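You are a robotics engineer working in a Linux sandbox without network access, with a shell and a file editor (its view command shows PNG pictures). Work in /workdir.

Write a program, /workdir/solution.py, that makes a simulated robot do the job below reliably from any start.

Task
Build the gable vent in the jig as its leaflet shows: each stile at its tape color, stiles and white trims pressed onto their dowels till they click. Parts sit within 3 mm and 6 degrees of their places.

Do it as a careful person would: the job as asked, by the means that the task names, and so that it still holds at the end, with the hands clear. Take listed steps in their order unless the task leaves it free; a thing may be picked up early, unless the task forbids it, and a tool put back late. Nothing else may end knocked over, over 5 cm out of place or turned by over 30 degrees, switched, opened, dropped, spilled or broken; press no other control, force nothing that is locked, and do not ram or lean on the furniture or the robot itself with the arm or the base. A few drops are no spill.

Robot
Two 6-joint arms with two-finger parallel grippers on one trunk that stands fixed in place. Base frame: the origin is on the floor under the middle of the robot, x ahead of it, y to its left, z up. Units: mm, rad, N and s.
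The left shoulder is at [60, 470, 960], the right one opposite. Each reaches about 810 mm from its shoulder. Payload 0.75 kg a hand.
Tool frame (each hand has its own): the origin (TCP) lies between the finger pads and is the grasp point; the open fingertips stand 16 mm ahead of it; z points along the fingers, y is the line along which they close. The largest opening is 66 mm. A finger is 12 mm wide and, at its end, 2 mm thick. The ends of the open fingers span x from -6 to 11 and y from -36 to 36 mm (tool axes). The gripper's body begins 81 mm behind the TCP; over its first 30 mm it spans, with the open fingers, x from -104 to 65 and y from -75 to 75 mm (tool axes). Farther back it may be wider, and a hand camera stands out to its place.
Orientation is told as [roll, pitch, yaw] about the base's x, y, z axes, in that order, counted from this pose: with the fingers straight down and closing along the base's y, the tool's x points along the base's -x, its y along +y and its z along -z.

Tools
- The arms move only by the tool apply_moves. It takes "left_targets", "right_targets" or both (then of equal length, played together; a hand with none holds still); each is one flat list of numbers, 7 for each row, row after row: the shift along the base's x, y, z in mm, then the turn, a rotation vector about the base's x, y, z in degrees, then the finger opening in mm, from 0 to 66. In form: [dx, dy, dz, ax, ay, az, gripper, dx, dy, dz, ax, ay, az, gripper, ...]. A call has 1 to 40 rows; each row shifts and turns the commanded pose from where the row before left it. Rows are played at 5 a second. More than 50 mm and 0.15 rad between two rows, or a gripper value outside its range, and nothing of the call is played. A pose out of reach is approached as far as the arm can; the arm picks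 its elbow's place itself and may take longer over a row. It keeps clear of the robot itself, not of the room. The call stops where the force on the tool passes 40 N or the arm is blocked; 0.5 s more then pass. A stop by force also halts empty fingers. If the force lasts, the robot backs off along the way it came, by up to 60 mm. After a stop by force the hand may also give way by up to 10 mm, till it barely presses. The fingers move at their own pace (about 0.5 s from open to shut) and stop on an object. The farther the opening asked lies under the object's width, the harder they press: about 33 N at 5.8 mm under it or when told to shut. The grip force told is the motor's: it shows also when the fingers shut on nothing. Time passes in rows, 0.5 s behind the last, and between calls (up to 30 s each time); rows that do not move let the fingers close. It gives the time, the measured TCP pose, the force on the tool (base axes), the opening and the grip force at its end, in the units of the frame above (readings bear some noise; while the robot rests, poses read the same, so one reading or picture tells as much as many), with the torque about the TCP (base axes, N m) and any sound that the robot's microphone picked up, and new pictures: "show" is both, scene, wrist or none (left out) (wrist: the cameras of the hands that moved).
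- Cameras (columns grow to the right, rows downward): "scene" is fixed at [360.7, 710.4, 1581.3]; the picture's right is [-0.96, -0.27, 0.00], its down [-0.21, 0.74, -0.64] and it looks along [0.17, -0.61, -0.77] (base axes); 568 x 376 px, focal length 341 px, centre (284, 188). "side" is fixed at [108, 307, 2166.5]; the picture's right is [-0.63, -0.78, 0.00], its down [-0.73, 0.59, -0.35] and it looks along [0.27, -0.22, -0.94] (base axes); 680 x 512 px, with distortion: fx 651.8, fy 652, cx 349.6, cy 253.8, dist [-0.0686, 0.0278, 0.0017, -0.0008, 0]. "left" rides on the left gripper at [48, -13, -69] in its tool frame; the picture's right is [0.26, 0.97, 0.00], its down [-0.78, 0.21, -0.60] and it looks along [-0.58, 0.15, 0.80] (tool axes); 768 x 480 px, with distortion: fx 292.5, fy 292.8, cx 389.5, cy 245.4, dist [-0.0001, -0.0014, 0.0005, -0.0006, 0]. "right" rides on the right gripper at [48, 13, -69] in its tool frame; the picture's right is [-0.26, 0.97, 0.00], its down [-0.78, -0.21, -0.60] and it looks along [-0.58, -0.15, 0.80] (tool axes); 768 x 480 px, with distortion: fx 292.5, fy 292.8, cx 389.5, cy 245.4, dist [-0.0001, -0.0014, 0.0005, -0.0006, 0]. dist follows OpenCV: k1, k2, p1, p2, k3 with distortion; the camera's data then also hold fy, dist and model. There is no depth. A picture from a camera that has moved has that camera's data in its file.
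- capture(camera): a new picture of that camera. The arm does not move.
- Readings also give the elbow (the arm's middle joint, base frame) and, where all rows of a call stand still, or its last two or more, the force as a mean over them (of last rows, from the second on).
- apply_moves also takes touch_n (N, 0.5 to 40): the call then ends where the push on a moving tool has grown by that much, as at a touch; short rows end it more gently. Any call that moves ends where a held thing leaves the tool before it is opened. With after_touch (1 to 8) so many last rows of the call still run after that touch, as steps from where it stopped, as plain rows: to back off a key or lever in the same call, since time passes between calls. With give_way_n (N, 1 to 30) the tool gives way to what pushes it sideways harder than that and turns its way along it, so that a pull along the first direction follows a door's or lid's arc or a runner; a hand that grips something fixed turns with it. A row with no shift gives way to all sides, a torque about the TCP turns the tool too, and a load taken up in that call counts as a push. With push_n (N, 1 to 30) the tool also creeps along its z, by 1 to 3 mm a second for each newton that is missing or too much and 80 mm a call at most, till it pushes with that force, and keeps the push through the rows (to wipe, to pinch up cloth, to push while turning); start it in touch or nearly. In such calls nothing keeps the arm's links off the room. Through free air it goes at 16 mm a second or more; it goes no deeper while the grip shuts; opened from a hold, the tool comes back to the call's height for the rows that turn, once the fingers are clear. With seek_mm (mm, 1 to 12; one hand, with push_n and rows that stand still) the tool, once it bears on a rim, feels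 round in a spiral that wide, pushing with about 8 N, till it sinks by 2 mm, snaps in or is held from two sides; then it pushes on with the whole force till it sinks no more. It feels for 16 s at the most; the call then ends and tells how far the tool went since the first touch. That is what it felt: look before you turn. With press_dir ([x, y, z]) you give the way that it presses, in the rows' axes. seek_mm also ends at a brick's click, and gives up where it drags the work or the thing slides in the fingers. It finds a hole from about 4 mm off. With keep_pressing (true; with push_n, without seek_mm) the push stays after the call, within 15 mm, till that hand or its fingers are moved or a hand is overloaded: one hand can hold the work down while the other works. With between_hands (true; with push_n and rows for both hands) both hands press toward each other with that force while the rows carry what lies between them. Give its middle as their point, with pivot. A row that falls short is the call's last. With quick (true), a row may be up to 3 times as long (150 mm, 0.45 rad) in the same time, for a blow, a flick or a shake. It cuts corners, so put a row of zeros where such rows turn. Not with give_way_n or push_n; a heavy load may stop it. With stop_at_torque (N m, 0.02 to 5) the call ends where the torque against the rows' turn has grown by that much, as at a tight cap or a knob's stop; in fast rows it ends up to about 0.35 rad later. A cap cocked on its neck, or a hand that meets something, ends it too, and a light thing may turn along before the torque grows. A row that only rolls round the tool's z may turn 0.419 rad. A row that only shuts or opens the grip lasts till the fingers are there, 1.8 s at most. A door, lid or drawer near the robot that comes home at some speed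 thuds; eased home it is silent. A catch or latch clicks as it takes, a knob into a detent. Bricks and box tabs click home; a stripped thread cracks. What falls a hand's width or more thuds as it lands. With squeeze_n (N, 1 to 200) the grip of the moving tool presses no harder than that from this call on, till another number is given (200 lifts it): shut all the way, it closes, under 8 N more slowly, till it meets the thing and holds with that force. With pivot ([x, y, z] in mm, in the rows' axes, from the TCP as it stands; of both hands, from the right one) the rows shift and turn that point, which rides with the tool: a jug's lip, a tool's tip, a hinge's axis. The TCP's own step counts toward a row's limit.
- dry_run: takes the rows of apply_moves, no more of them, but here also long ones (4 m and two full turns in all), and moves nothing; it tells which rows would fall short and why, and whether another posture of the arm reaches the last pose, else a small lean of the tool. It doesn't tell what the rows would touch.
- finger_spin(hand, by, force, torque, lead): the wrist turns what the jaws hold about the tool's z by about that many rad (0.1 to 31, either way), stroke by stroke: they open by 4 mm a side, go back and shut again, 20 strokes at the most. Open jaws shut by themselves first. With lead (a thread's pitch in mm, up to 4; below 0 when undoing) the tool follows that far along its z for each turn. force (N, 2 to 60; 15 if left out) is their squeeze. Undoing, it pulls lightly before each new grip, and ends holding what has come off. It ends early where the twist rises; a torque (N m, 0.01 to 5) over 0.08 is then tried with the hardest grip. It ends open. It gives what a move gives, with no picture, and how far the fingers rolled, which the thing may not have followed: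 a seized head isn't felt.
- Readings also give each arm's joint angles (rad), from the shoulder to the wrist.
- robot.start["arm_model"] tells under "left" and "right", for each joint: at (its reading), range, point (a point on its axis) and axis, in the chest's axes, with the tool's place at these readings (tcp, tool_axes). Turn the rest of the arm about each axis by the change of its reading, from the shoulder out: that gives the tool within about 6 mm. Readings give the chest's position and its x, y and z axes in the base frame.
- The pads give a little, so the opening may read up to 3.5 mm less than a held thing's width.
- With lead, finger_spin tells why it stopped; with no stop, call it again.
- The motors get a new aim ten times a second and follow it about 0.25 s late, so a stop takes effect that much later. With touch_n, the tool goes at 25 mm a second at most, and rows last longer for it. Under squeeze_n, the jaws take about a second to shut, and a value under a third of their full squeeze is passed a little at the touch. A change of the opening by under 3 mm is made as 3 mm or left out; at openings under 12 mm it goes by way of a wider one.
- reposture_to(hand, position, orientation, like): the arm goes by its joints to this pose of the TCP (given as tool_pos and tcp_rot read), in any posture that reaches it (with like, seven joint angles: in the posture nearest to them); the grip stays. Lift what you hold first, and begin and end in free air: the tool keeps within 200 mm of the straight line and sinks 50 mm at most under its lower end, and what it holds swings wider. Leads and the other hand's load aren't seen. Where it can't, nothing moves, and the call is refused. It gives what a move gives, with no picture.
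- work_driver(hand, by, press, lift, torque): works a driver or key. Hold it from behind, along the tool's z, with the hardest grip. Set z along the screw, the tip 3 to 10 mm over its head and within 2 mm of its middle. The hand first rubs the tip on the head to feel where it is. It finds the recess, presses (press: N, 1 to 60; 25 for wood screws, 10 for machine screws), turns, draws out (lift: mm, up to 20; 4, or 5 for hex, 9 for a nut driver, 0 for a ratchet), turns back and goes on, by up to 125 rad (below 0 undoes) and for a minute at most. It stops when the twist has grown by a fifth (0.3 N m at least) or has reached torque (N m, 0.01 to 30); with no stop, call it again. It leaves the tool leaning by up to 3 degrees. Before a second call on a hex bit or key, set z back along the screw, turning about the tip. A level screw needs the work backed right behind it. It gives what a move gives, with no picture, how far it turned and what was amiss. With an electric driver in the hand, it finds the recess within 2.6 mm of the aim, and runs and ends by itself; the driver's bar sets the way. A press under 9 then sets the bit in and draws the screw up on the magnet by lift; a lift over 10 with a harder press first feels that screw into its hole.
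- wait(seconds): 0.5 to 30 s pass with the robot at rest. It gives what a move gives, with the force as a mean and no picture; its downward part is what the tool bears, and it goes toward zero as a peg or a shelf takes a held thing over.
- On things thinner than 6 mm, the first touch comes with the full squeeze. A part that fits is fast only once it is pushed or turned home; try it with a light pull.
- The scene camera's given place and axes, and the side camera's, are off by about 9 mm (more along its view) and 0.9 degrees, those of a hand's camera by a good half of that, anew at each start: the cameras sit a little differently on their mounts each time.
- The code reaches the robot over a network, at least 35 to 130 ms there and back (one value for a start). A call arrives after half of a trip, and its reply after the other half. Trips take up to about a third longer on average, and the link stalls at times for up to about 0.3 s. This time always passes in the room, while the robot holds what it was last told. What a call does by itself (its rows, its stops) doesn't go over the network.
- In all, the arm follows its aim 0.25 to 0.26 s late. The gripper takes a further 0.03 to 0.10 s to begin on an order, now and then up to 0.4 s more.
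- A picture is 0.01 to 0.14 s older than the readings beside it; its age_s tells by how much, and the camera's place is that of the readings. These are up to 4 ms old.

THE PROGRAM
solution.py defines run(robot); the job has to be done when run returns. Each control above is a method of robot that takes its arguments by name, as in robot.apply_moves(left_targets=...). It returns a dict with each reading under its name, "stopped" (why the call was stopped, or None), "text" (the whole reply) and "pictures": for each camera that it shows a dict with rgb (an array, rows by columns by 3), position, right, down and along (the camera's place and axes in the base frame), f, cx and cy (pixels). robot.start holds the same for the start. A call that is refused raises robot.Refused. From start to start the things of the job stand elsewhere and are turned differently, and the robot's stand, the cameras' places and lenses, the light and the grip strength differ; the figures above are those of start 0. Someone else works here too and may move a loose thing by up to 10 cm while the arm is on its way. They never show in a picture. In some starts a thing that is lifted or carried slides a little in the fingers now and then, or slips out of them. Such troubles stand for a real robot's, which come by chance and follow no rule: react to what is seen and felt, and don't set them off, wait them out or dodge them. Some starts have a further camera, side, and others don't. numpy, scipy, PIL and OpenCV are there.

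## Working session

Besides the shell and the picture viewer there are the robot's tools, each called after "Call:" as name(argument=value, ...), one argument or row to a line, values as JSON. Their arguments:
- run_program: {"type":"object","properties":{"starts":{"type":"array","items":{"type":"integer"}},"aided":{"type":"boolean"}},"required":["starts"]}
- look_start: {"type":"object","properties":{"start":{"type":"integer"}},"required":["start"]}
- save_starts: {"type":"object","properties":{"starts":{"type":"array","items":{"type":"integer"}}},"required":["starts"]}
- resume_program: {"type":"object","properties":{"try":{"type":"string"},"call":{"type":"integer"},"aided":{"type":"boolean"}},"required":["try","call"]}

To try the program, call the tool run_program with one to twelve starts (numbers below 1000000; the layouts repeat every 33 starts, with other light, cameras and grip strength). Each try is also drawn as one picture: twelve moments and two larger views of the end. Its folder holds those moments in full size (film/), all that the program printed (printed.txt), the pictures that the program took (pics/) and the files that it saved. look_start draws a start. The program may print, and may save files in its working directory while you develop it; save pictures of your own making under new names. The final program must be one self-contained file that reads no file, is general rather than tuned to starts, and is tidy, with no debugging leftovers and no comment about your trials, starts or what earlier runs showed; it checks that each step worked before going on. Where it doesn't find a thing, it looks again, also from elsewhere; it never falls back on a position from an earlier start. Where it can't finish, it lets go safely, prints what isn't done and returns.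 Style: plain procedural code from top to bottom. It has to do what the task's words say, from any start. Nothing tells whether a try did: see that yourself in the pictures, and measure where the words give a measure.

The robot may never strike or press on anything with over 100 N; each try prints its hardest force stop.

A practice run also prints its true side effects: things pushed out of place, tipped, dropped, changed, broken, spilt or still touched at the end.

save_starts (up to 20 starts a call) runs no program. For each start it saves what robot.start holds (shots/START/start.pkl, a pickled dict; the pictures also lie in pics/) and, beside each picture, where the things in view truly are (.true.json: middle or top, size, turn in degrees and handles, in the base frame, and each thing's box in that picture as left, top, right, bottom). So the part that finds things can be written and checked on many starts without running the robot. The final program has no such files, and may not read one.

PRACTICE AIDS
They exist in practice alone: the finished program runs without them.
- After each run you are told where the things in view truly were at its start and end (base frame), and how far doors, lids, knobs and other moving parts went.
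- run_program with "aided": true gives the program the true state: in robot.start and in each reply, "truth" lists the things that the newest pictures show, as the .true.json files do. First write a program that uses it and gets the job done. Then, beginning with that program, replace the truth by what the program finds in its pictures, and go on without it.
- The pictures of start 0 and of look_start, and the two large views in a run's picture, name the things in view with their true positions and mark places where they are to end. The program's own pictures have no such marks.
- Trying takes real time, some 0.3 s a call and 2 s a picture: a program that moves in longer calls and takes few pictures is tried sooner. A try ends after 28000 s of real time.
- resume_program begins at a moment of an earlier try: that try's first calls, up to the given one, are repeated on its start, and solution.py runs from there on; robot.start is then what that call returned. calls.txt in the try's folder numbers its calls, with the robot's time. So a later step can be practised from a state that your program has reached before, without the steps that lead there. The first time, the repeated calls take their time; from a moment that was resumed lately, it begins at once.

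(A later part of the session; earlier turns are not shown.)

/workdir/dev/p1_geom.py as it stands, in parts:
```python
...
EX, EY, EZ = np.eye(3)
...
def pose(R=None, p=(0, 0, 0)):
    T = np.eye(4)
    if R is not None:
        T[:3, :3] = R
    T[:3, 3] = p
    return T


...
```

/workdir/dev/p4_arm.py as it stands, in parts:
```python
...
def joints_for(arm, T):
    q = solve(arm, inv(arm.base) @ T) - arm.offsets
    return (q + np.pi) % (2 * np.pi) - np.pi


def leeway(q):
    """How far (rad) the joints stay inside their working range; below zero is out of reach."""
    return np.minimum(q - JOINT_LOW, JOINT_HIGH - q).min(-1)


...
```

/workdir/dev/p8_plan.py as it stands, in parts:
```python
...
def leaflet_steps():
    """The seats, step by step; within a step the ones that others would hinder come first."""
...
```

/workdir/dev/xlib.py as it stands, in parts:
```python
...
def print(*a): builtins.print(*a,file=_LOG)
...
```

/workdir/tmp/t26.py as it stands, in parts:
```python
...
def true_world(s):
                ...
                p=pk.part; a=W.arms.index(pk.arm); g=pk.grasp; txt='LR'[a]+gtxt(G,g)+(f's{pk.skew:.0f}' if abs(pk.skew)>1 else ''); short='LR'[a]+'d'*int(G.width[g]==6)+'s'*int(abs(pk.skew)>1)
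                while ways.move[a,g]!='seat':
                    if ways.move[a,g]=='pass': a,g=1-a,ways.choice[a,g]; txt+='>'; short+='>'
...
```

```bash
cd /workdir; cat dev/p9_handle.py
```

```text
# ---------------------------------------------------------------- taking, passing and setting down

def holder(world, part):
    return next((arm for arm in world.arms if arm.held is part), None)


def grasp_in_hand(world, arm):
    """The planned grasp that is nearest to how the part sits in the hand."""
    return int(np.argmin(grasp_distances(grasps_of(world, arm.held.kind), inv(arm.hold))))


def firmly_held(arm):
    """Whether enough of the pads' length is still on the part."""
    line = carry(inv(arm.hold), np.arange(FINGER_TIP - 0.5, -14, -1)[:, None] * EZ)
    shape = arm.held.shape
    return arm.width < 7 or ((line > shape.lo) & (line < shape.hi)).all(1).sum() > (7 if "trim" in arm.held.kind else 13)


def best_opening(world, arm, part, tool, width, widest=12):
    """The opening that leaves the fingers most room between the part and its neighbours."""
    gaps = np.arange(3.0, widest + 1)
    openings = np.minimum(width + 2 * gaps, WIDE_OPEN)
    others = boxes_of(standing(world, [part]))
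    room = [box_clearance(placed_balls(tool, finger_balls(opening)), others) for opening in openings]
    return openings[np.argmax(np.minimum(gaps, np.array(room) + 1.5) + 0.01 * gaps)]


def close_on(world, arm, part, grasp, width):
    set_grip(world, arm, 0)
    print("      closed", arm.side, round(arm.opening, 1), "of", width, "squeeze", arm.squeeze)  #dev
    if not width - 4 < arm.opening < width + 2.5:
        set_grip(world, arm, width + 16)
        raise Setback("the fingers did not close on the %s" % part.kind)
    arm.held, arm.hold, arm.width = part, inv(grasp), width
    part.T = tool_at(arm) @ arm.hold


def let_go(world, arm, up=0.0):
    """Opens the hand and draws it back."""
    part, arm.held = arm.held, None
    set_grip(world, arm, best_opening(world, arm, part, tool_at(arm), arm.width, 8))
    glide(world, arm, shift(0, 0, up) @ tool_at(arm) @ shift(0, 0, -BACK_OFF), pace=8)


def see_resting(world, part, views):
    """Checks that a part still rests where it was thought to, and measures it there."""
    start = part.T
    if part.rack is not None:
        load = [part] + [p for p in world.parts if p.rack is part.rack and p is not part]
        starts = [(b, b.T) for b in load + [part.rack]]
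        seen = fit_rack(world, part.rack, load, views, COARSE)[0] > 0.55
    else:
        starts = [(part, start)]
        prior = dict(sigma=(6, 6, 2, 1.5, 1.5, 3), axes=start[:3, :3].T)
        seen = fit_from(world, part, [start], views, prior) > 0.5
    print("      resting", part.kind, err6(part.T, start), seen)  #dev
    if not seen:
        for body, T in starts:
            body.T = T
        part.astray = True
        raise Setback("the %s is no longer where it was" % part.kind)


def pick_up(world, plan):
    arm, part, grasps = plan.arm, plan.part, grasps_of(world, plan.part.kind)
    grasp, width = grasps.T[plan.grasp], grasps.width[plan.grasp]

    def tool():
        return shift(middle_of(part)) @ spin(EZ, plan.skew) @ shift(-middle_of(part)) @ part.T @ grasp

    arm.grip = WIDE_OPEN
    make_room(world, arm, [tool()])
    side_view = go_and_look(world, arm, part, distances=(150, 280))
    see_resting(world, part, [side_view])
    travel(world, arm, shift(0, 0, 42) @ tool() @ shift(0, 0, -15))
    see_resting(world, part, [take_view(world, arm), side_view])
    arm.grip = WIDE_OPEN if abs(plan.skew) > 1 else best_opening(world, arm, part, tool(), width)
    hover(world, arm, shift(0, 0, 33) @ tool() @ shift(0, 0, -5), 1.5)
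    part.astray = True
    glide(world, arm, tool(), pace=6)
    if settle(world, arm, tool(), 1.3, 3) > 4:
        raise Setback("the hand does not get round the %s" % part.kind)
    close_on(world, arm, part, grasp, width)
    part.rack, part.astray = None, False
    glide(world, arm, shift(42 * EZ if part.way_out is None else part.way_out) @ tool_at(arm), pace=5)
    part.way_out = None


def passing_pose(world, giver, taker, grasp, opening):
    """A pose of the held part at which the other hand can take it with this grasp, or None."""
    part, passes = giver.held, grasps_of(world, giver.held.kind).passes
    poses, best = passes.poses, None
    for spread in (1.0, 0.5, 0.0):
        given, taken = poses @ inv(giver.hold), poses @ grasp
        q1, cost1 = reach_cost(giver, given, given @ shift(0, 0, -BACK_OFF))
        q2, cost2 = reach_cost(taker, taken, taken @ shift(0, 0, -BACK_OFF - 20))
        lever = (carry(np.eye(4), poses[:, :3, 3]) - given[:, :3, 3])[:, :2]
        cost = cost1 + cost2 + (poses[:, 2, 3] - 880) / 150 + np.linalg.norm(lever, axis=1) / 100
        good = []
        for k in np.argsort(cost)[:min(25, np.isfinite(cost).sum())]:
            balls1, balls2 = own_balls(giver, q1[k]), arm_balls(taker, q2[k], hand_balls(opening))
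            links = min(ball_clearance(balls1[-6:], balls2), ball_clearance(balls2[-6:], balls1))
            if min(room_clearance(world, np.vstack([balls1, balls2])) - 15, links) > 15 and poses[k, 0, 3] > world.frame.T[0, 3] - 110:
                good.append(poses[k])
        if not good:
            return best
        best = good[0]
        poses = np.array([best] + [nudged(T, spread * world.dice.normal(0, (25, 25, 25, 0.25, 0.25, 0.25)), T[:3, 3])
                                   for T in good[:4] for _ in range(80)])
    return best


def pass_over(world, giver, index):
    part, taker, grasps = giver.held, other_arm(world, giver), grasps_of(world, giver.held.kind)
    grasp, width = grasps.T[index], grasps.width[index]
    opening = min(width + 22, WIDE_OPEN)
    place = passing_pose(world, giver, taker, grasp, opening)
    if place is None:
        raise Setback("no room to pass the %s over" % part.kind)
    travel(world, giver, place @ inv(giver.hold))
    taker.grip = WIDE_OPEN
    own_view = take_view(world, giver)
    side_view = go_and_look(world, taker, part, [own_view], distances=(140, 260))
    see_held(world, giver, [side_view, own_view])
    taker.grip = max(opening, 45)
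    travel(world, taker, part.T @ grasp @ shift(0, 0, -BACK_OFF - 20))
    see_held(world, giver, [take_view(world, taker), side_view, take_view(world, giver)])
    target = part.T @ grasp
    if ball_clearance(placed_balls(target, hand_balls(opening)), placed_balls(tool_at(giver), hand_balls(giver.opening))) < 3:
        raise Setback("the hands would meet")
    taker.grip = opening
    hover(world, taker, target @ shift(0, 0, -34), 2.0)
    glide(world, taker, target, pace=7)
    settle(world, taker, target, 1.2, 4)
    close_on(world, taker, part, grasp, width)
    let_go(world, giver)
    glide(world, giver, tool_at(giver) @ shift(0, 0, -20))


def set_down(world, arm, place):
    part = arm.held
    travel(world, arm, shift(0, 0, 35) @ place @ inv(arm.hold))
    own_view = take_view(world, arm)
    see_held(world, arm, [own_view, go_and_look(world, other_arm(world, arm), part, [own_view], distances=(150, 450))])
    hover(world, arm, shift(0, 0, 8) @ place @ inv(arm.hold), 1.5)
    glide(world, arm, shift(0, 0, -1.5) @ place @ inv(arm.hold), pace=3, learn=0)
    part.T, arm.hold = place, inv(tool_at(arm)) @ place
    let_go(world, arm, 20)


# ---------------------------------------------------------------- putting parts in

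def offsets_from(place, part):
    """How far the two ends of a part are from where they belong, in the seat's axes."""
    ends = np.array([(-0.7, 0, 0), (0.7, 0, 0)]) * part.shape.hi
    return carry(inv(place) @ part.T, ends) - ends


def tipping_in(place, part, rim, end):
    """Poses that lead one end of a board into its slot, push it to the slot's back and then lower the other end."""
    half = part.shape.hi[0]
    middle = SLOT_BACK - half
    steps = ((3, 3, 6), (3, -8, 6), (-2.5, -8, 6), (-2.5, -9, 0), (middle, -10, 0), (middle, -20, 0))
    return np.array([place @ shift(end * (SLOT_BACK - back), 0, rim + up) @ spin(EY, end * tilt) @ shift(-end * half, 0, 0)
                     for back, up, tilt in steps])


def put_in(world, arm, seat, twin, release):
    """Guides the held part into its seat and lets go of it there."""
    part, observer, place, rim = arm.held, other_arm(world, arm), world.frame.T @ seat.T, seat.depth
    arm.hold, seat.snaps, seat.tries = arm.hold @ inv(twin), world.snaps, seat.tries + 1
    way_in = np.array([place @ shift(0, 0, rim + 2.5)])
    if not seat.clicks:
        way_in = max((tipping_in(place, part, rim, end) for end in (1, -1)),
                     key=lambda poses: leeway(joints_for(arm, poses @ inv(arm.hold))).min())

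    def tool(height):
        return place @ shift(0, 0, height) @ inv(arm.hold)

    def above(distance):
        return shift(distance * place[:3, 2]) @ way_in[0] @ inv(arm.hold)

    def look():
        see_held(world, arm, [take_view(world, arm), take_view(world, observer)], built(world))
        print("      seen at", offsets_from(place, part).round(1).ravel())  #dev
        return offsets_from(place, part)

    make_room(world, arm, [above(0), tool(release)])
    travel(world, arm, above(22))
    settle(world, arm, above(22), 2.0, 2)
    arm.claims = list(joints_for(arm, np.array([above(0), tool(release), tool(release) @ shift(0, 0, -BACK_OFF)])))
    observer.grip = WIDE_OPEN
    own_view = take_view(world, arm)
    see_held(world, arm, [own_view, go_and_look(world, observer, part, [own_view], built(world), (185, 320))], built(world))
    for reach in (2.5, 3.5, 4.5):
        if leeway(joints_for(arm, tool(release))) < -0.04 or (not firmly_held(arm) and seat.tries < 3):
            break
        hover(world, arm, above(4), pace=5)
        look()
        settle(world, arm, above(0), 0.9, 5)
        part.way_out = 32 * place[:3, 2]
        if seat.clicks:
            send(world, arm, [arm.aim] * 2, push_n=6, seek_mm=reach, press_dir=(-place[:3, 2]).tolist())
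        else:
            glide(world, arm, *(way_in[1:] @ inv(arm.hold)), pace=2.5, learn=0)
        print("      felt", offsets_from(place, part).round(1).ravel(), arm.force)  #dev
        offsets = look()
        if offsets[:, 2].max() < max(rim - 9, rim / 2) and np.abs(offsets[:, :2]).max() < 3:
            if not seat.clicks:
                glide(world, arm, tool(max(release, offsets[:, 2].min())), tool(release), pace=4, learn=0)
            seat.part, part.way_out, arm.claims = part, (rim + 10) * place[:3, 2], []
            let_go(world, arm)
            return
        glide(world, arm, shift((rim + 14 - offsets[:, 2].min()) * place[:3, 2]) @ tool_at(arm), pace=4, learn=0)
        part.way_out = None
    raise Setback("the %s does not go in" % part.kind)


def pushing_pose(world, part, point, way):
    """The arm and tool pose that best put shut fingertips on a point, to push along `way`."""
    count, best = 1500, (np.inf, None, None)
    z = unit(way + world.dice.normal(0, 0.55, (count, 3)))
    x = unit(np.cross(world.dice.normal(size=(count, 3)), z))
    tools = np.tile(np.eye(4), (count, 1, 1))
    tools[:, :3, :3] = np.stack([x, np.cross(z, x), z], -1)
    tools[:, :3, 3] = point - FINGER_TIP * z - way * (5 * np.abs(x @ way))[:, None]
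    for arm in world.arms:
        q, cost = reach_cost(arm, tools, shift(-30 * way) @ tools, shift(12 * way) @ tools)
        cost += 6 * (1 - z @ way) + 2 * np.abs(x @ way) + 0.25 * np.abs(q - arm.q).max(1)
        rows = np.flatnonzero(np.isfinite(cost) & (z @ way > 0.45))
        rows = rows[hand_room(world, arm, q[rows], np.zeros(len(rows)), [part]) > 1.5]
        if len(rows) and cost[rows].min() < best[0]:
            best = cost[rows].min(), arm, tools[rows[np.argmin(cost[rows])]]
    if best[1] is None:
        raise Setback("the %s cannot be reached for pressing" % part.kind)
    return best[1:]


def push(world, seat, x, force):
    """Pushes on the part's top, so far along it, towards its seat."""
    part, place = seat.part, world.frame.T @ seat.T
    y = {"blue stile": -3, "green stile": 3}.get(part.kind, 0)
    point, way = carry(part.T, (x, y, part.shape.hi[2])), -place[:3, 2]
    seat.pushes += 1
    arm, tool = pushing_pose(world, part, point, way)
    arm.grip = 0
    make_room(world, arm, [tool, shift(offsets_from(place, part)[:, 2].max() * way) @ tool])
    travel(world, arm, shift(-26 * way) @ tool)
    hover(world, arm, shift(-5 * way) @ tool)
    for level, rows in ((4, 6), (force, 12), (1, 8)):
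        stopped = send(world, arm, [arm.aim] * rows, push_n=level, give_way_n=2, press_dir=way.tolist())
        print("      press", arm.side, level, arm.force, err6(tool_at(arm) @ shift(0, 0, 16), tool @ shift(0, 0, 16)), (carry_tools(tool_at(arm), 16) - carry_tools(tool, 16)).round(1))  #dev
        if stopped:
            break
    glide(world, arm, shift(-30 * way) @ tool, pace=6, learn=0)


def see_seated(world, seat, arms):
    """Measures a part that was let go in its seat. Gives the offsets of its ends."""
    part, place = seat.part, world.frame.T @ seat.T
    last, part.T, views = part.T, place, []
    for arm in arms:
        arm.grip = WIDE_OPEN
        views.append(go_and_look(world, arm, part, views, built(world, part), (120, 260)))
    starts = [place, last] + [place @ shift(0, 0, h) for h in np.arange(6, seat.depth + 1, 7)]
    if fit_from(world, part, starts, views, dict(sigma=(2, 2, 4, 3, 3, 1.5)), built(world, part), 0.75) < 0.42:
        seat.part, part.T, part.placed, part.astray = None, last, False, True
        raise Setback("the %s is not seen in its seat" % part.kind)
    print("      seated at", offsets_from(place, part).round(1).ravel())  #dev
    return offsets_from(place, part)


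def drive_home(world, seat):
    """Pushes a part that is in its seat till it is all the way down and, if it is one that clicks, has clicked."""
    part = seat.part
    reach = {"end board": 55, "slat": 45, "short trim": 30}.get(part.kind, 65)
    if seat.clicks and world.snaps == seat.snaps and not seat.pushes:
        push(world, seat, 0, 26)
    for attempt, force in enumerate((30, 30, 30, 30, 0) if seat.clicks else (6, 10, 14, 18, 0)):
        offsets = see_seated(world, seat, world.arms)
        heights = offsets[:, 2]
        if np.abs(offsets[:, :2]).max() > (3.0 if seat.clicks else 6.0) or heights.max() > seat.depth - 2:
            break
        if heights.max() < 1.6 and (not seat.clicks or world.snaps > seat.snaps):
            part.T, part.placed = world.frame.T @ seat.T, True
            return
        if force:
            end = np.sign(heights[1] - heights[0]) if np.ptp(heights) > 1.5 else (0, 1, -1)[seat.pushes % 3]
            push(world, seat, end * reach, force)
    seat.part, seat.pushes, part.placed = None, 0, False
    raise Setback("the %s is not home" % part.kind)


# ---------------------------------------------------------------- after a setback

def back_off(world, arm):
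    """Takes a hand that is close to something away from it."""
    here = tool_at(arm)
    ways = [shift(0, 0, up) @ here @ shift(0, 0, -back) for up, back in ((0, 50), (25, 35), (50, 0))]
    if arm.held is not None:
        ways = ways if arm.held.way_out is None else [shift(arm.held.way_out) @ here]
        arm.held.way_out = None
    if clearance(world, arm, arm.q) < 12:
        paths = joints_for(arm, np.array([between(here, T, (0.15, 0.3, 0.6, 1)) for T in ways]))
        room = np.minimum(clearance(world, arm, paths), 15).sum(1) + 100 * np.minimum(leeway(paths).min(1), 0)
        glide(world, arm, ways[np.argmax(room)], pace=5, learn=0)
    arm.unsure = True


def look_round(world, spot):
    """Pictures of a spot on the table from several sides."""
    arm = world.arms[int(spot[1] < world.frame.T[1, 3])]
    side, target = 1 if arm.side == "left" else -1, np.r_[spot[:2], TABLE_Z + 20]
    park(world, other_arm(world, arm))
    arm.grip = WIDE_OPEN
    return [look_from(world, arm, target, target + (x, side * y, 330)) for x, y in ((-20, 10), (-150, -50), (-60, 150), (-40, -130))]


def search_again(world, part, views, area):
    """Moves a part, or its whole rack, to where the views show it. Gives whether they do."""
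    if part.rack is not None:
        rest = [p for p in world.parts if p.rack is part.rack]
        if search_rack(world, part.rack, rest + [part], views, area):
            return True
        if len(rest) > 1:
            search_rack(world, part.rack, rest, views, area)
    matches = search_part(world, part.kind, views, area, resting_poses(part.kind))
    if matches:
        part.T, part.rack, part.way_out = matches[0][2], None, None
    return bool(matches)


def find_again(world, part):
    """Looks for a part that has gone astray: near where it was, then all over the table."""
    spot = middle_of(part)
    x, y = world.frame.T[:2, 3]
    caution = make_zone((230, 1000, -800, 800, 700, 805), (x - 110, x + 110, y - 160, y + 160, 700, 850))
    world.parts = [p for p in world.parts if p is not part]
    world.fixtures.append(caution)
    try:
        views = look_round(world, spot)
        found = search_again(world, part, views, np.repeat(spot[:2], 2) + (-170, 170, -170, 170))
        for shuffle in (0.0, 1.0):
            if not found:
                views += sum((survey(world, arm, shuffle) for arm in world.arms if arm.held is None), [])
                found = search_again(world, part, views, TABLE_AREA)
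        part.astray = not found
        print("   again", part.kind, found, middle_of(part), heading(part.T))  #dev
    finally:
        world.parts.append(part)
        world.fixtures = [b for b in world.fixtures if b is not caution]


def recover(world, seat):
    """Brings the hands clear, makes the grasp that failed dearer and looks for what has gone astray."""
    grasps = grasps_of(world, seat.kind)
    for arm, index in world.trying:
        grasps.penalty[world.arms.index(arm), grasp_distances(grasps, grasps.T[index]) < 25] += 1.0
    world.trying = []
    for arm in world.arms:
        arm.claims = []
    for arm in sorted(world.arms, key=lambda a: a.held is not None):
        back_off(world, arm)
    for part in list(world.parts):
        if part.astray and part is not seat.part and holder(world, part) is None:
            find_again(world, part)


# ---------------------------------------------------------------- the job

MOST_SETBACKS = 5


def next_move(world, seat):
    """Does the next thing that brings a part towards the seat."""
    if seat.part is not None:
        return drive_home(world, seat)
    parts = [p for p in world.parts if p.kind == seat.kind and not p.placed and not p.astray]
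    arm = next((a for a in world.arms if a.held is not None), None)
    if arm is None and not parts:
        raise Setback("no %s is found" % seat.kind)
    for by_table in (False, True):
        ways = plan_ways(world, arm.held if arm else parts[0], seat, by_table)
        if arm is None:
            plan = plan_pick(world, parts, ways)
        else:
            at = world.arms.index(arm), grasp_in_hand(world, arm)
            direct = ways.direct[at] + 20 * (not firmly_held(arm))
            plan = Bag(cost=min(direct, ways.regrasp[at]), arm=arm, grasp=at[1])
        if plan.cost < 11:
            break
    if not np.isfinite(plan.cost):
        raise Setback("no way found for the %s" % seat.kind)
    print("  plan", seat.kind, plan.arm.side, gtxt(grasps_of(world, seat.kind), plan.grasp), round(plan.cost, 1), "pick" if arm is None else "seat" if direct <= ways.regrasp[at] else ways.move[at], world.robot.n)  #dev
    world.trying = [(plan.arm, plan.grasp)]
    if arm is None:
        pick_up(world, plan)
    elif direct <= ways.regrasp[at]:
        seating = ways.seating[at[0]]
        put_in(world, arm, seat, twins(seat.kind)[seating.twin[at[1]]], seating.height[at[1]])
    elif ways.move[at] == "pass":
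        world.trying = [(other_arm(world, arm), ways.choice[at])]
        pass_over(world, arm, ways.choice[at])
    else:
        set_down(world, arm, ways.places[ways.choice[at]])


def fill(world, seat):
    """Gets a part into the seat, whatever goes wrong on the way. Gives whether that worked."""
    grasps_of(world, seat.kind).penalty[:] = 0
    troubled, setbacks = False, 0
    for _ in range(60):
        if seat.part is not None and seat.part.placed:
            return True
        try:
            if troubled:
                recover(world, seat)
                troubled = False
            next_move(world, seat)
        except Setback as trouble:
            print("%s: %s" % (seat.kind, trouble))
            print("SETBACK", world.robot.n, world.n, truth_now(world, seat.kind))  #dev
            troubled, setbacks = True, setbacks + 1
            if setbacks > MOST_SETBACKS:
                break
    return False


def get_to_know(world):
    """Finds the frame, measures both arms against it and finds all the parts."""
    left, right = world.arms
    stand = make_zone((-400, 180, -620, 620, 500, 875), *[(-10, 130, y - 70, y + 70, 800, 1010) for y in (-470, 470)])
    world.fixtures = [stand, make_zone((230, 1000, -800, 800, 700, 830), (640, 1000, -450, 450, 700, 1020))]
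    park(world, right)
    if not (find_frame(world, left) or find_frame(world, right)):
        raise Setback("the frame was not found")
    x, y = world.frame.T[:2, 3]
    behind = make_zone((x + 170, 1000, y - 400, y + 400, 700, 880), (x + 215, 1000, y - 400, y + 400, 700, 1020))
    over_table = make_zone((230, 1000, -800, 800, 700, 810))
    world.fixtures = [stand, world.frame, behind, over_table]
    views = []
    for count, arm in enumerate(world.arms):
        park(world, other_arm(world, arm))
        views += learn_arm(world, arm, world.arms[:count + 1]) + survey(world, arm)
    for _ in range(3):
        refresh(views)
        if find_all(world, views):
            break
        views += survey(world, left, 1.0) + survey(world, right, 1.0)
    leaflet_seen = any(b.kind == "leaflet" for b in world.fixtures)
    world.fixtures = [b for b in world.fixtures if b is not over_table and not (leaflet_seen and b is behind)]
```

```bash
cd /workdir; sed -i "s/while ways.move\[a,g\]!='seat':/while ways.direct[a,g]>ways.regrasp[a,g]:/" tmp/t26.py; cat dev/env.py dev/mk.sh dev/rs.sh dev/lg.sh dev/sm.sh dev/ed.py; (OMP_NUM_THREADS=1 python tmp/t26.py v 0 5 9 29 > tmp/p0.txt 2>&1 & OMP_NUM_THREADS=1 python tmp/t26.py v 25 26 30 > tmp/p1.txt 2>&1; wait); cat tmp/p0.txt tmp/p1.txt
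```

```text
import glob,pickle,time,json,sys
for _f in sorted(glob.glob('/workdir/dev/p[0-9]_*.py'))+['/workdir/dev/dbg.py']:
    exec(compile(open(_f).read(),_f,'exec'))
np.set_printoptions(precision=2,suppress=True,linewidth=160)
def ld(f): return pickle.load(open(f,'rb'))
#!/bin/bash
# usage: mk.sh files...  -> solution.py from the parts plus the given development files
cd /workdir; cat dev/p[0-9]_*.py "$@" > solution.py; python3 -c "import ast;ast.parse(open('solution.py').read())"
#!/bin/bash
# usage: rs.sh NNN_startS/mark main.py   (mark "-" = no resume)
cd /workdir; dev/mk.sh dev/xlib.py $2
if [ "$1" != "-" ]; then sed -i "s#^RESUME=None#RESUME='$1'#" solution.py; grep "MARK $(basename $1) " runs/$(dirname $1)/log.txt; fi
#!/bin/bash
grep -v " fit \| search \| spot \| sight \| rack \[" /workdir/runs/$1*/log.txt | cut -c1-${3:-230} | tail -${2:-60}
#!/bin/bash
# summary of runs NNN
for d in /workdir/runs/$1_*; do echo "== $(basename $d): $(grep -c 'MARK seat' $d/log.txt) seated; $(cat $d/printed.txt | tail -1 | cut -c1-80)"; grep -B1 "^SETBACK" $d/log.txt | grep -v "^--" | cut -c1-${2:-150} | awk '/^SETBACK/{print "   ",prev,"@",$2,$3;next}{prev=$0}'; grep -A12 Traceback $d/log.txt | tail -4 | cut -c1-200; done
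def sub(f,a,b,n=1):
    f='/workdir/dev/'+f; s=open(f).read(); assert a in s,(f,a); open(f,'w').write(s.replace(a,b,n))
def cut(f,a,b,new):
    f='/workdir/dev/'+f; s=open(f).read(); i=s.index(a); j=s.index(b,i+1) if b else len(s); open(f,'w').write(s[:i]+new+s[j:])
0 | [580. -20.] | 8 | s | gr 14 Lw22x3a30>Rw6x80a0h1 | bl 1 Lw22x-16a30h1 | en 1 Rw12x-2a-20h2 | en 6 Rw12x52a-40>Lw12x4a40h2 | sl 7 Rw8x2a20>Lw8x-32a150h32 | sl 6 Rw8x40a30>Lw8x-3a-150h26 | sl 6 Rw8x49a-50>Lw8x-16a20h20 | sl 6 Rw8x1a10>Lw8x-36a180h8 | sl 6 Rw8x18a0>Lw8x-18a180h38 | lo inf NOSEAT | lo 5 Lw40x-20a20h1 | sh 3 Rw40x-0a20h1 | sh 10 Rw40x36a-20>Lw40x-15a60h4
5 | [580.  30.] | 7 | s | gr 18 Lw6x-81a17h1 | bl 1 Lw22x-16a30h1 | en 5 Rw12x34a-40h2 | en 8 Rw6x37a-46>Lw12x4a40h2 | sl 6 Rw8x49a-50>Lw8x-34a20h14 | sl 6 Rw8x49a-50>Lw8x-34a20h26 | sl 6 Rw8x-4a-40>Lw8x-36a180h20 | sl 5 Rw8x-4a-40>Lw8x-36a180h2 | sl 6 Rw8x32a-30>Lw8x0a180h38 | lo 22 Lw40x0a-10>Rw40x-53a70>Lw44x78a-43h4 | lo 3 Lw40x-0a20h1 | sh 4 Rw40x-0a20h1 | sh 10 Rw40x-36a20>Lw40x15a-60h4
9 | [580. -20.] | 7 | s | gr 21 Lw22x-1a-10_Lw22x3a30>Rw6x80a0h1 | bl 1 Lw22x-16a30h1 | en 1 Rw12x-2a-20h2 | en 7 Rw12x53a-30>Lw12x-14a40h2 | sl 7 Rw8x-1a-10>Lw8x32a-150h32 | sl 6 Rw8x34a-20>Lw8x-3a-150h26 | sl 6 Rw8x49a-50>Lw8x-34a20h14 | sl 6 Rw8x2a20>Lw8x-36a180h8 | sl 6 Rw8x-20a-20>Lw8x18a180h38 | lo inf NOSEAT | lo 3 Lw40x-0a30h1 | sh 3 Rw40x0a-30h1 | sh 10 Rw40x-36a40>Lw40x17a-50h1
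29 | [530.  30.] | 8 | s | gr 10 Lw6x-80a0h1 | bl 0 Lw22x3a30h1 | en 1 Rw12x-3a-30h2 | en 5 Rw12x49a-50>Lw12x4a40h2 | sl 5 Rw8x49a-50>Lw8x-16a20h8 | sl 5 Rw8x-2a-20>Lw8x36a180h2 | sl 4 Rw8x32a-30>Lw8x0a180h8 | sl 4 Rw8x32a-30>Lw8x0a180h2 | sl 6 Rw8x32a-30>Lw8x0a180h38 | lo 14 Lw40x80a-40h1 | lo 3 Lw40x-0a20h1 | sh 3 Rw40x-0a-40h1 | sh inf NOPICK
{'green stile': 602, 'blue stile': 602, 'end board': 654, 'slat': 380, 'long trim': 604, 'short trim': 236}
25 | [580.  80.] | 7 | s | gr 10 Lw6x-80a0h1 | bl 0 Lw22x3a30h1 | en 5 Rw12x32a-30h2 | en 8 Rw6x37a-40>Lw12x4a40h2 | sl 6 Rw8x-4a-40>Lw8x54a180h14 | sl 5 Rw8x-2a-20>Lw8x36a180h2 | sl 5 Rw8x-16a20>Lw8x18a180h14 | sl 4 Rw8x32a-30>Lw8x0a180h2 | sl 6 Rw8x32a-30>Lw8x0a180h38 | lo 17 Lw40x-0a20>Rw40x53a-70>Lw44x-40a22h1 | lo 3 Lw40x-0a20h1 | sh 3 Rw40x-0a-40h1 | sh 10 Rw40x36a-40>Lw40x-17a50h1
26 | [580.  30.] | 7 | s | gr 11 Lw6x-80a0h1 | bl 0 Lw22x3a30h1 | en 4 Rw12x14a-30h2 | en 8 Rw6x37a-46>Lw12x3a30h2 | sl 6 Rw8x50a-40>Lw8x-34a20h14 | sl 6 Rw8x49a-50>Lw8x-34a20h26 | sl 6 Rw8x-2a-20>Lw8x36a180h20 | sl 5 Rw8x-2a-20>Lw8x36a180h2 | sl 6 Rw8x32a-30>Lw8x0a180h38 | lo 22 Lw40x-0a20>Rw40x53a-70>Lw44x-80a22h1 | lo 3 Lw40x-0a20h1 | sh 3 Rw40x-0a-40h1 | sh 8 Rw40x18a-40>Lw40x-17a50h1
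30 | [580.  30.] | 7 | s | gr 11 Lw6x-80a0h1 | bl 0 Lw22x3a30h1 | en 8 Rw6x-35a0h2 | en 8 Rw6x37a-40>Lw12x4a40h2 | sl 6 Rw8x50a-40>Lw8x-34a20h14 | sl 6 Rw8x-4a-40>Lw8x54a180h14 | sl 6 Rw8x-2a-20>Lw8x36a180h20 | sl 5 Rw8x-2a-20>Lw8x36a180h2 | sl 6 Rw8x32a-30>Lw8x0a180h38 | lo 22 Lw40x-0a20>Rw40x53a-70>Lw44x-80a22h1 | lo 3 Lw40x-0a20h1 | sh 3 Rw40x0a-30h1 | sh 10 Rw40x36a-10>Lw40x-35a50h4
{'green stile': 602, 'blue stile': 602, 'end board': 654, 'slat': 380, 'long trim': 604, 'short trim': 236}
```

```bash
cd /workdir; cat > tmp/t40.py <<'E'
__name__='x'
exec(open('/workdir/tmp/t26.py').read())
for s in (0,5,25):
    W=true_world(s); S=[x for st in leaflet_steps() for x in st]
    for seat in S[:9]:
        p=[p for p in W.parts if p.kind==seat.kind and not p.placed][0]; p.T=W.frame.T@seat.T; p.placed=True
    seat=S[9]; part=[p for p in W.parts if p.kind==seat.kind][0]; place=W.frame.T@seat.T
    print(s,place[:3,3])
    # free parametrisation: roll r, lean l, x
    for arm in W.arms:
        for r in (12,16,20,24,28,32,40):
            best=[]
            for l in range(-70,71,5):
              for x in range(-120,121,10):
                for sg in (1,-1):
                    roll=np.radians(r); lean=np.radians(l)
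                    inward=np.array([np.sin(roll),0,-np.cos(roll)]); closing=sg*np.array([np.cos(roll),0,np.sin(roll)])
                    ap=np.cos(lean)*inward+np.sin(lean)*EY
                    tcp=place[:3,3]+(0,x,9+6)-6*ap
                    best.append((pose(np.column_stack([np.cross(closing,ap),closing,ap]),tcp),l,x))
            T=np.array([b[0] for b in best]); lw=leeway(joints_for(arm,T)); X=np.array([b[2] for b in best])
            out=[]
            for lim in (40,60,80,100,120):
                k=np.argmax(np.where(np.abs(X)<=lim,lw,-9)); out.append(f'{lw[k]:.2f}(l{best[k][1]})')
            print(' ',arm.side,r,*out)
E
python tmp/t40.py
```

```text
0 [662. -20. 796.]
  left 12 -0.22(l-45) -0.22(l-50) -0.22(l-50) -0.22(l-50) -0.22(l-50)
  left 16 -0.22(l-50) -0.22(l-50) -0.22(l-50) -0.22(l-50) -0.15(l-45)
  left 20 -0.22(l-50) -0.22(l-50) -0.22(l-50) -0.13(l-45) -0.02(l-40)
  left 24 -0.22(l-45) -0.22(l-45) -0.13(l-45) -0.02(l-40) 0.05(l-35)
  left 28 -0.22(l-45) -0.17(l-45) -0.03(l-40) 0.05(l-35) 0.10(l-35)
  left 32 -0.22(l-40) -0.05(l-40) 0.03(l-35) 0.09(l-35) 0.15(l-30)
  left 40 -0.03(l-35) 0.05(l-35) 0.11(l-30) 0.16(l-30) 0.19(l-20)
  right 12 -0.22(l-55) -0.22(l-55) -0.22(l-55) -0.22(l-55) -0.07(l45)
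  right 16 -0.22(l-50) -0.22(l-50) -0.15(l45) -0.04(l40) 0.03(l40)
  right 20 -0.22(l-45) -0.13(l45) -0.02(l40) 0.05(l35) 0.10(l35)
  right 24 -0.13(l45) -0.02(l40) 0.05(l35) 0.11(l35) 0.15(l30)
  right 28 -0.03(l40) 0.05(l35) 0.10(l35) 0.15(l30) 0.19(l30)
  right 32 0.03(l35) 0.09(l35) 0.15(l30) 0.19(l30) 0.23(l25)
  right 40 0.11(l30) 0.16(l30) 0.19(l20) 0.21(l15) 0.23(l15)
5 [662.  30. 796.]
  left 12 -0.22(l-50) -0.22(l-50) -0.22(l-50) -0.12(l-45) -0.03(l-40)
  left 16 -0.22(l-50) -0.22(l-50) -0.08(l-45) 0.00(l-40) 0.06(l-35)
  left 20 -0.22(l-50) -0.07(l-40) 0.02(l-40) 0.07(l-35) 0.12(l-30)
  left 24 -0.06(l-40) 0.02(l-40) 0.08(l-35) 0.13(l-30) 0.17(l-30)
  left 28 0.01(l-35) 0.08(l-35) 0.13(l-30) 0.17(l-30) 0.21(l-30)
  left 32 0.07(l-35) 0.12(l-30) 0.17(l-30) 0.21(l-30) 0.24(l-25)
  left 40 0.13(l-30) 0.17(l-25) 0.20(l-20) 0.23(l-15) 0.25(l-10)
  right 12 -0.22(l-55) -0.22(l-55) -0.22(l-55) -0.22(l-55) -0.22(l-55)
  right 16 -0.22(l-50) -0.22(l-50) -0.22(l-55) -0.22(l-55) -0.22(l-55)
  right 20 -0.22(l-50) -0.22(l-50) -0.22(l-50) -0.22(l-50) -0.07(l40)
  right 24 -0.22(l-50) -0.22(l-50) -0.22(l-50) -0.06(l40) 0.02(l40)
  right 28 -0.22(l-50) -0.22(l-50) -0.08(l40) 0.01(l35) 0.08(l35)
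  right 32 -0.22(l-45) -0.11(l40) -0.01(l35) 0.07(l35) 0.12(l30)
  right 40 -0.08(l40) 0.01(l35) 0.08(l35) 0.13(l30) 0.17(l25)
25 [662.  80. 796.]
  left 12 -0.22(l-50) -0.07(l-45) 0.00(l-40) 0.05(l-35) 0.09(l-35)
  left 16 -0.04(l-40) 0.03(l-40) 0.08(l-35) 0.12(l-30) 0.16(l-30)
  left 20 0.05(l-35) 0.10(l-35) 0.14(l-30) 0.18(l-30) 0.21(l-25)
  left 24 0.11(l-35) 0.15(l-30) 0.19(l-30) 0.22(l-25) 0.25(l-25)
  left 28 0.15(l-30) 0.19(l-30) 0.23(l-25) 0.26(l-25) 0.29(l-25)
  left 32 0.19(l-30) 0.23(l-25) 0.26(l-25) 0.29(l-25) 0.31(l-15)
  left 40 0.21(l-15) 0.23(l-15) 0.26(l-10) 0.28(l-5) 0.30(l-40)
  right 12 -0.22(l-50) -0.22(l-55) -0.22(l-55) -0.22(l-55) -0.22(l-55)
  right 16 -0.22(l-55) -0.22(l-55) -0.22(l-55) -0.22(l-55) -0.22(l-55)
  right 20 -0.22(l-50) -0.22(l-50) -0.22(l-55) -0.22(l-55) -0.22(l-55)
  right 24 -0.22(l-50) -0.22(l-50) -0.22(l-50) -0.22(l-50) -0.22(l-50)
  right 28 -0.22(l-50) -0.22(l-50) -0.22(l-50) -0.22(l-50) -0.17(l45)
  right 32 -0.22(l-45) -0.22(l-45) -0.22(l-50) -0.22(l-50) -0.05(l40)
  right 40 -0.22(l-40) -0.22(l-40) -0.17(l40) -0.03(l35) 0.05(l35)
```

```bash
cd /workdir; grep "  plan \|SETBACK\|MARK" runs/024_start13/log.txt | cut -c1-100 | head -70; grep -n "long trim" -A14 runs/024_start13/log.txt | grep -v " fit " | sed -n '/plan long/,$p' | head -40 | cut -c1-200
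```

```text
MARK known 56
  plan green stile left w6x-80a0 10.3 pick 56
  plan green stile left w6x-80a0 10.3 seat 69
MARK seat0 103
  plan blue stile left w22x2a20 0.2 pick 103
  plan blue stile left w22x2a20 0.2 seat 116
MARK seat1 150
  plan end board right w12x-2a-20 1.0 pick 150
  plan end board right w12x-2a-20 0.2 seat 166
MARK seat2 197
  plan end board right w12x49a-50 4.7 pick 197
  plan end board right w12x49a-50 4.7 pass 209
  plan end board left w12x3a30 0.1 seat 231
MARK seat3 270
  plan slat right w8x49a-50 5.3 pick 270
  plan slat right w8x49a-50 5.3 pass 282
  plan slat left w8x-16a20 1.3 seat 300
MARK seat4 341
  plan slat right w8x2a20 4.4 pick 341
  plan slat right w8x2a20 4.4 pass 353
  plan slat left w8x-36a180 1.3 seat 376
MARK seat5 402
  plan slat right w8x38a20 4.3 pick 402
  plan slat right w8x38a20 4.3 pass 414
  plan slat left w8x0a180 0.6 seat 437
MARK seat6 484
  plan slat right w8x38a20 3.9 pick 484
  plan slat right w8x38a20 3.9 pass 493
  plan slat left w8x0a180 0.3 seat 514
MARK seat7 542
  plan slat right w8x38a20 5.5 pick 542
  plan slat right w8x38a20 5.5 pass 551
  plan slat left w8x0a180 1.9 seat 571
MARK seat8 598
  plan long trim left w40x-80a40 14.2 pick 598
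  plan long trim left w40x-80a40 11.8 seat 610
MARK seat9 652
  plan long trim left w40x0a-20 3.0 pick 652
  plan long trim left w40x0a-20 3.0 seat 663
MARK seat10 699
  plan short trim right w40x-0a-40 2.8 pick 699
  plan short trim right w40x-0a-40 2.8 seat 717
MARK seat11 752
  plan short trim right w40x-36a20 8.9 pick 752
SETBACK 758 239 [([530.0, -89.0, 805.0], 0, [796.0, 814.0]), ([536.0, -522.0, 749.0], 11, [740.0, 75
  plan short trim right w40x36a-20 12.3 pick 770
  plan short trim right w40x36a-20 8.9 pass 785
  plan short trim left w40x-35a50 3.8 seat 803
MARK seat12 855
371:  plan long trim left w40x-80a40 14.2 pick 598
373:      resting long trim [ 3.2  1.9 -0.9 -0.8 -0.  -0.1] True
376:      resting long trim [-3.  -0.1  0.2 -0.7 -0.4  0.5] True
377-      closed left 39.6 of 40.0 squeeze 33.3
378:  plan long trim left w40x-80a40 11.8 seat 610
381-      hold change [ 1.4 -0.8 -1.1  0.7  0.4 -0.8]
384-      hold change [ 0.2  0.2  0.1  0.4  0.2 -0. ]
385-      seen at [-1.  -1.9 12.3 -1.  -2.3 11.3]
386-  >> 630 the left tool went since the first touch: [-0.2, -0.1, -6.5] | stopped in row 2 (left hand): it sank and bears again, or is held from two sides; the commanded pose is now the measured one
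387-      felt [0.8 0.8 1.4 0.7 0.8 7.4] [ 1.4 -0.5  2.5]
390-      hold change [-0.5 -0.5 -2.2 -0.4  1.8 -0.1]
391-      seen at [0.3 0.5 2.3 0.3 0.1 2.1]
392-      press left 4 [-5.4  3.6  5.8] [1.7 0.1 0.9 0.5 0.4 0.8] [-0.5 -1.7 -0.6]
393-  >> 643 heard: snap
394-      press left 26 [-3.4  1.9 21.4] [  1.3 -11.2  12.3   5.6   1.    0.8] [ 12.8 -10.4  -2.1]
395-      press left 1 [ 4.6 -3.2  8.3] [ 0.9 -4.1  5.8  2.5  0.6  1. ] [ 5.1 -4.8 -1.7]
398-      seated at [ 0.3 -0.3  1.2  0.3  0.   1.1]
399-MARK seat9 652
400:  plan long trim left w40x0a-20 3.0 pick 652
402:      resting long trim [-1.7 -1.7 -0.9 -0.   0.2  0.1] True
405:      resting long trim [ 0.3  1.5  1.2  0.   0.  -0. ] True
406-      closed left 39.4 of 40.0 squeeze 33.3
407:  plan long trim left w40x0a-20 3.0 seat 663
410-      hold change [-1.3 -0.4  0.   0.1 -0.1 -0.1]
413-      hold change [ 0.2 -0.4 -0.4  0.   0.2  0. ]
414-      seen at [ 0.4  0.1 16.8  0.4 -0.8 16.7]
415-  >> 679 the left tool went since the first touch: [-0.2, 1.9, -2.1]
416-      felt [-0.1  4.  -3.7 -0.5 -5.1  4.7] [ 3.  -9.3  4.3]
419-      hold change [-0.  -0.1  2.1 -0.   2.7  2.3]
420-      seen at [-0.4 -0.1  2.9 -0.4 -1.3  2.2]
421-      press left 4 [ 0.8 -1.1  0. ] [-1.6  2.9 -0.8 -1.1 -0.7 -0.1] [ 2.  -2.6  1. ]
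422-  >> 691 heard: snap
423-      press left 26 [-4.5  4.9 24. ] [-3.7  7.7  3.6 -3.9 -1.1 -0.3] [ 5.9 -6.6 -2.8]
424-      press left 1 [ 1.5 -0.3  4.7] [ 0.2 -1.6  2.6 -1.5  0.1 -0.3] [-1.1  0.7 -2.8]
427-      seated at [-0.4  0.2  0.1 -0.4 -0.7  1.2]
428-MARK seat10 699
429-  plan short trim right w40x-0a-40 2.8 pick 699
431-      resting short trim [-0.  -0.6  0.6  0.3  0.1 -0.2] True
434-      resting short trim [ 1.6  0.8 -0.6  0.3 -0.3 -0.1] True
435-      closed right 39.0 of 40.0 squeeze 32.8
```

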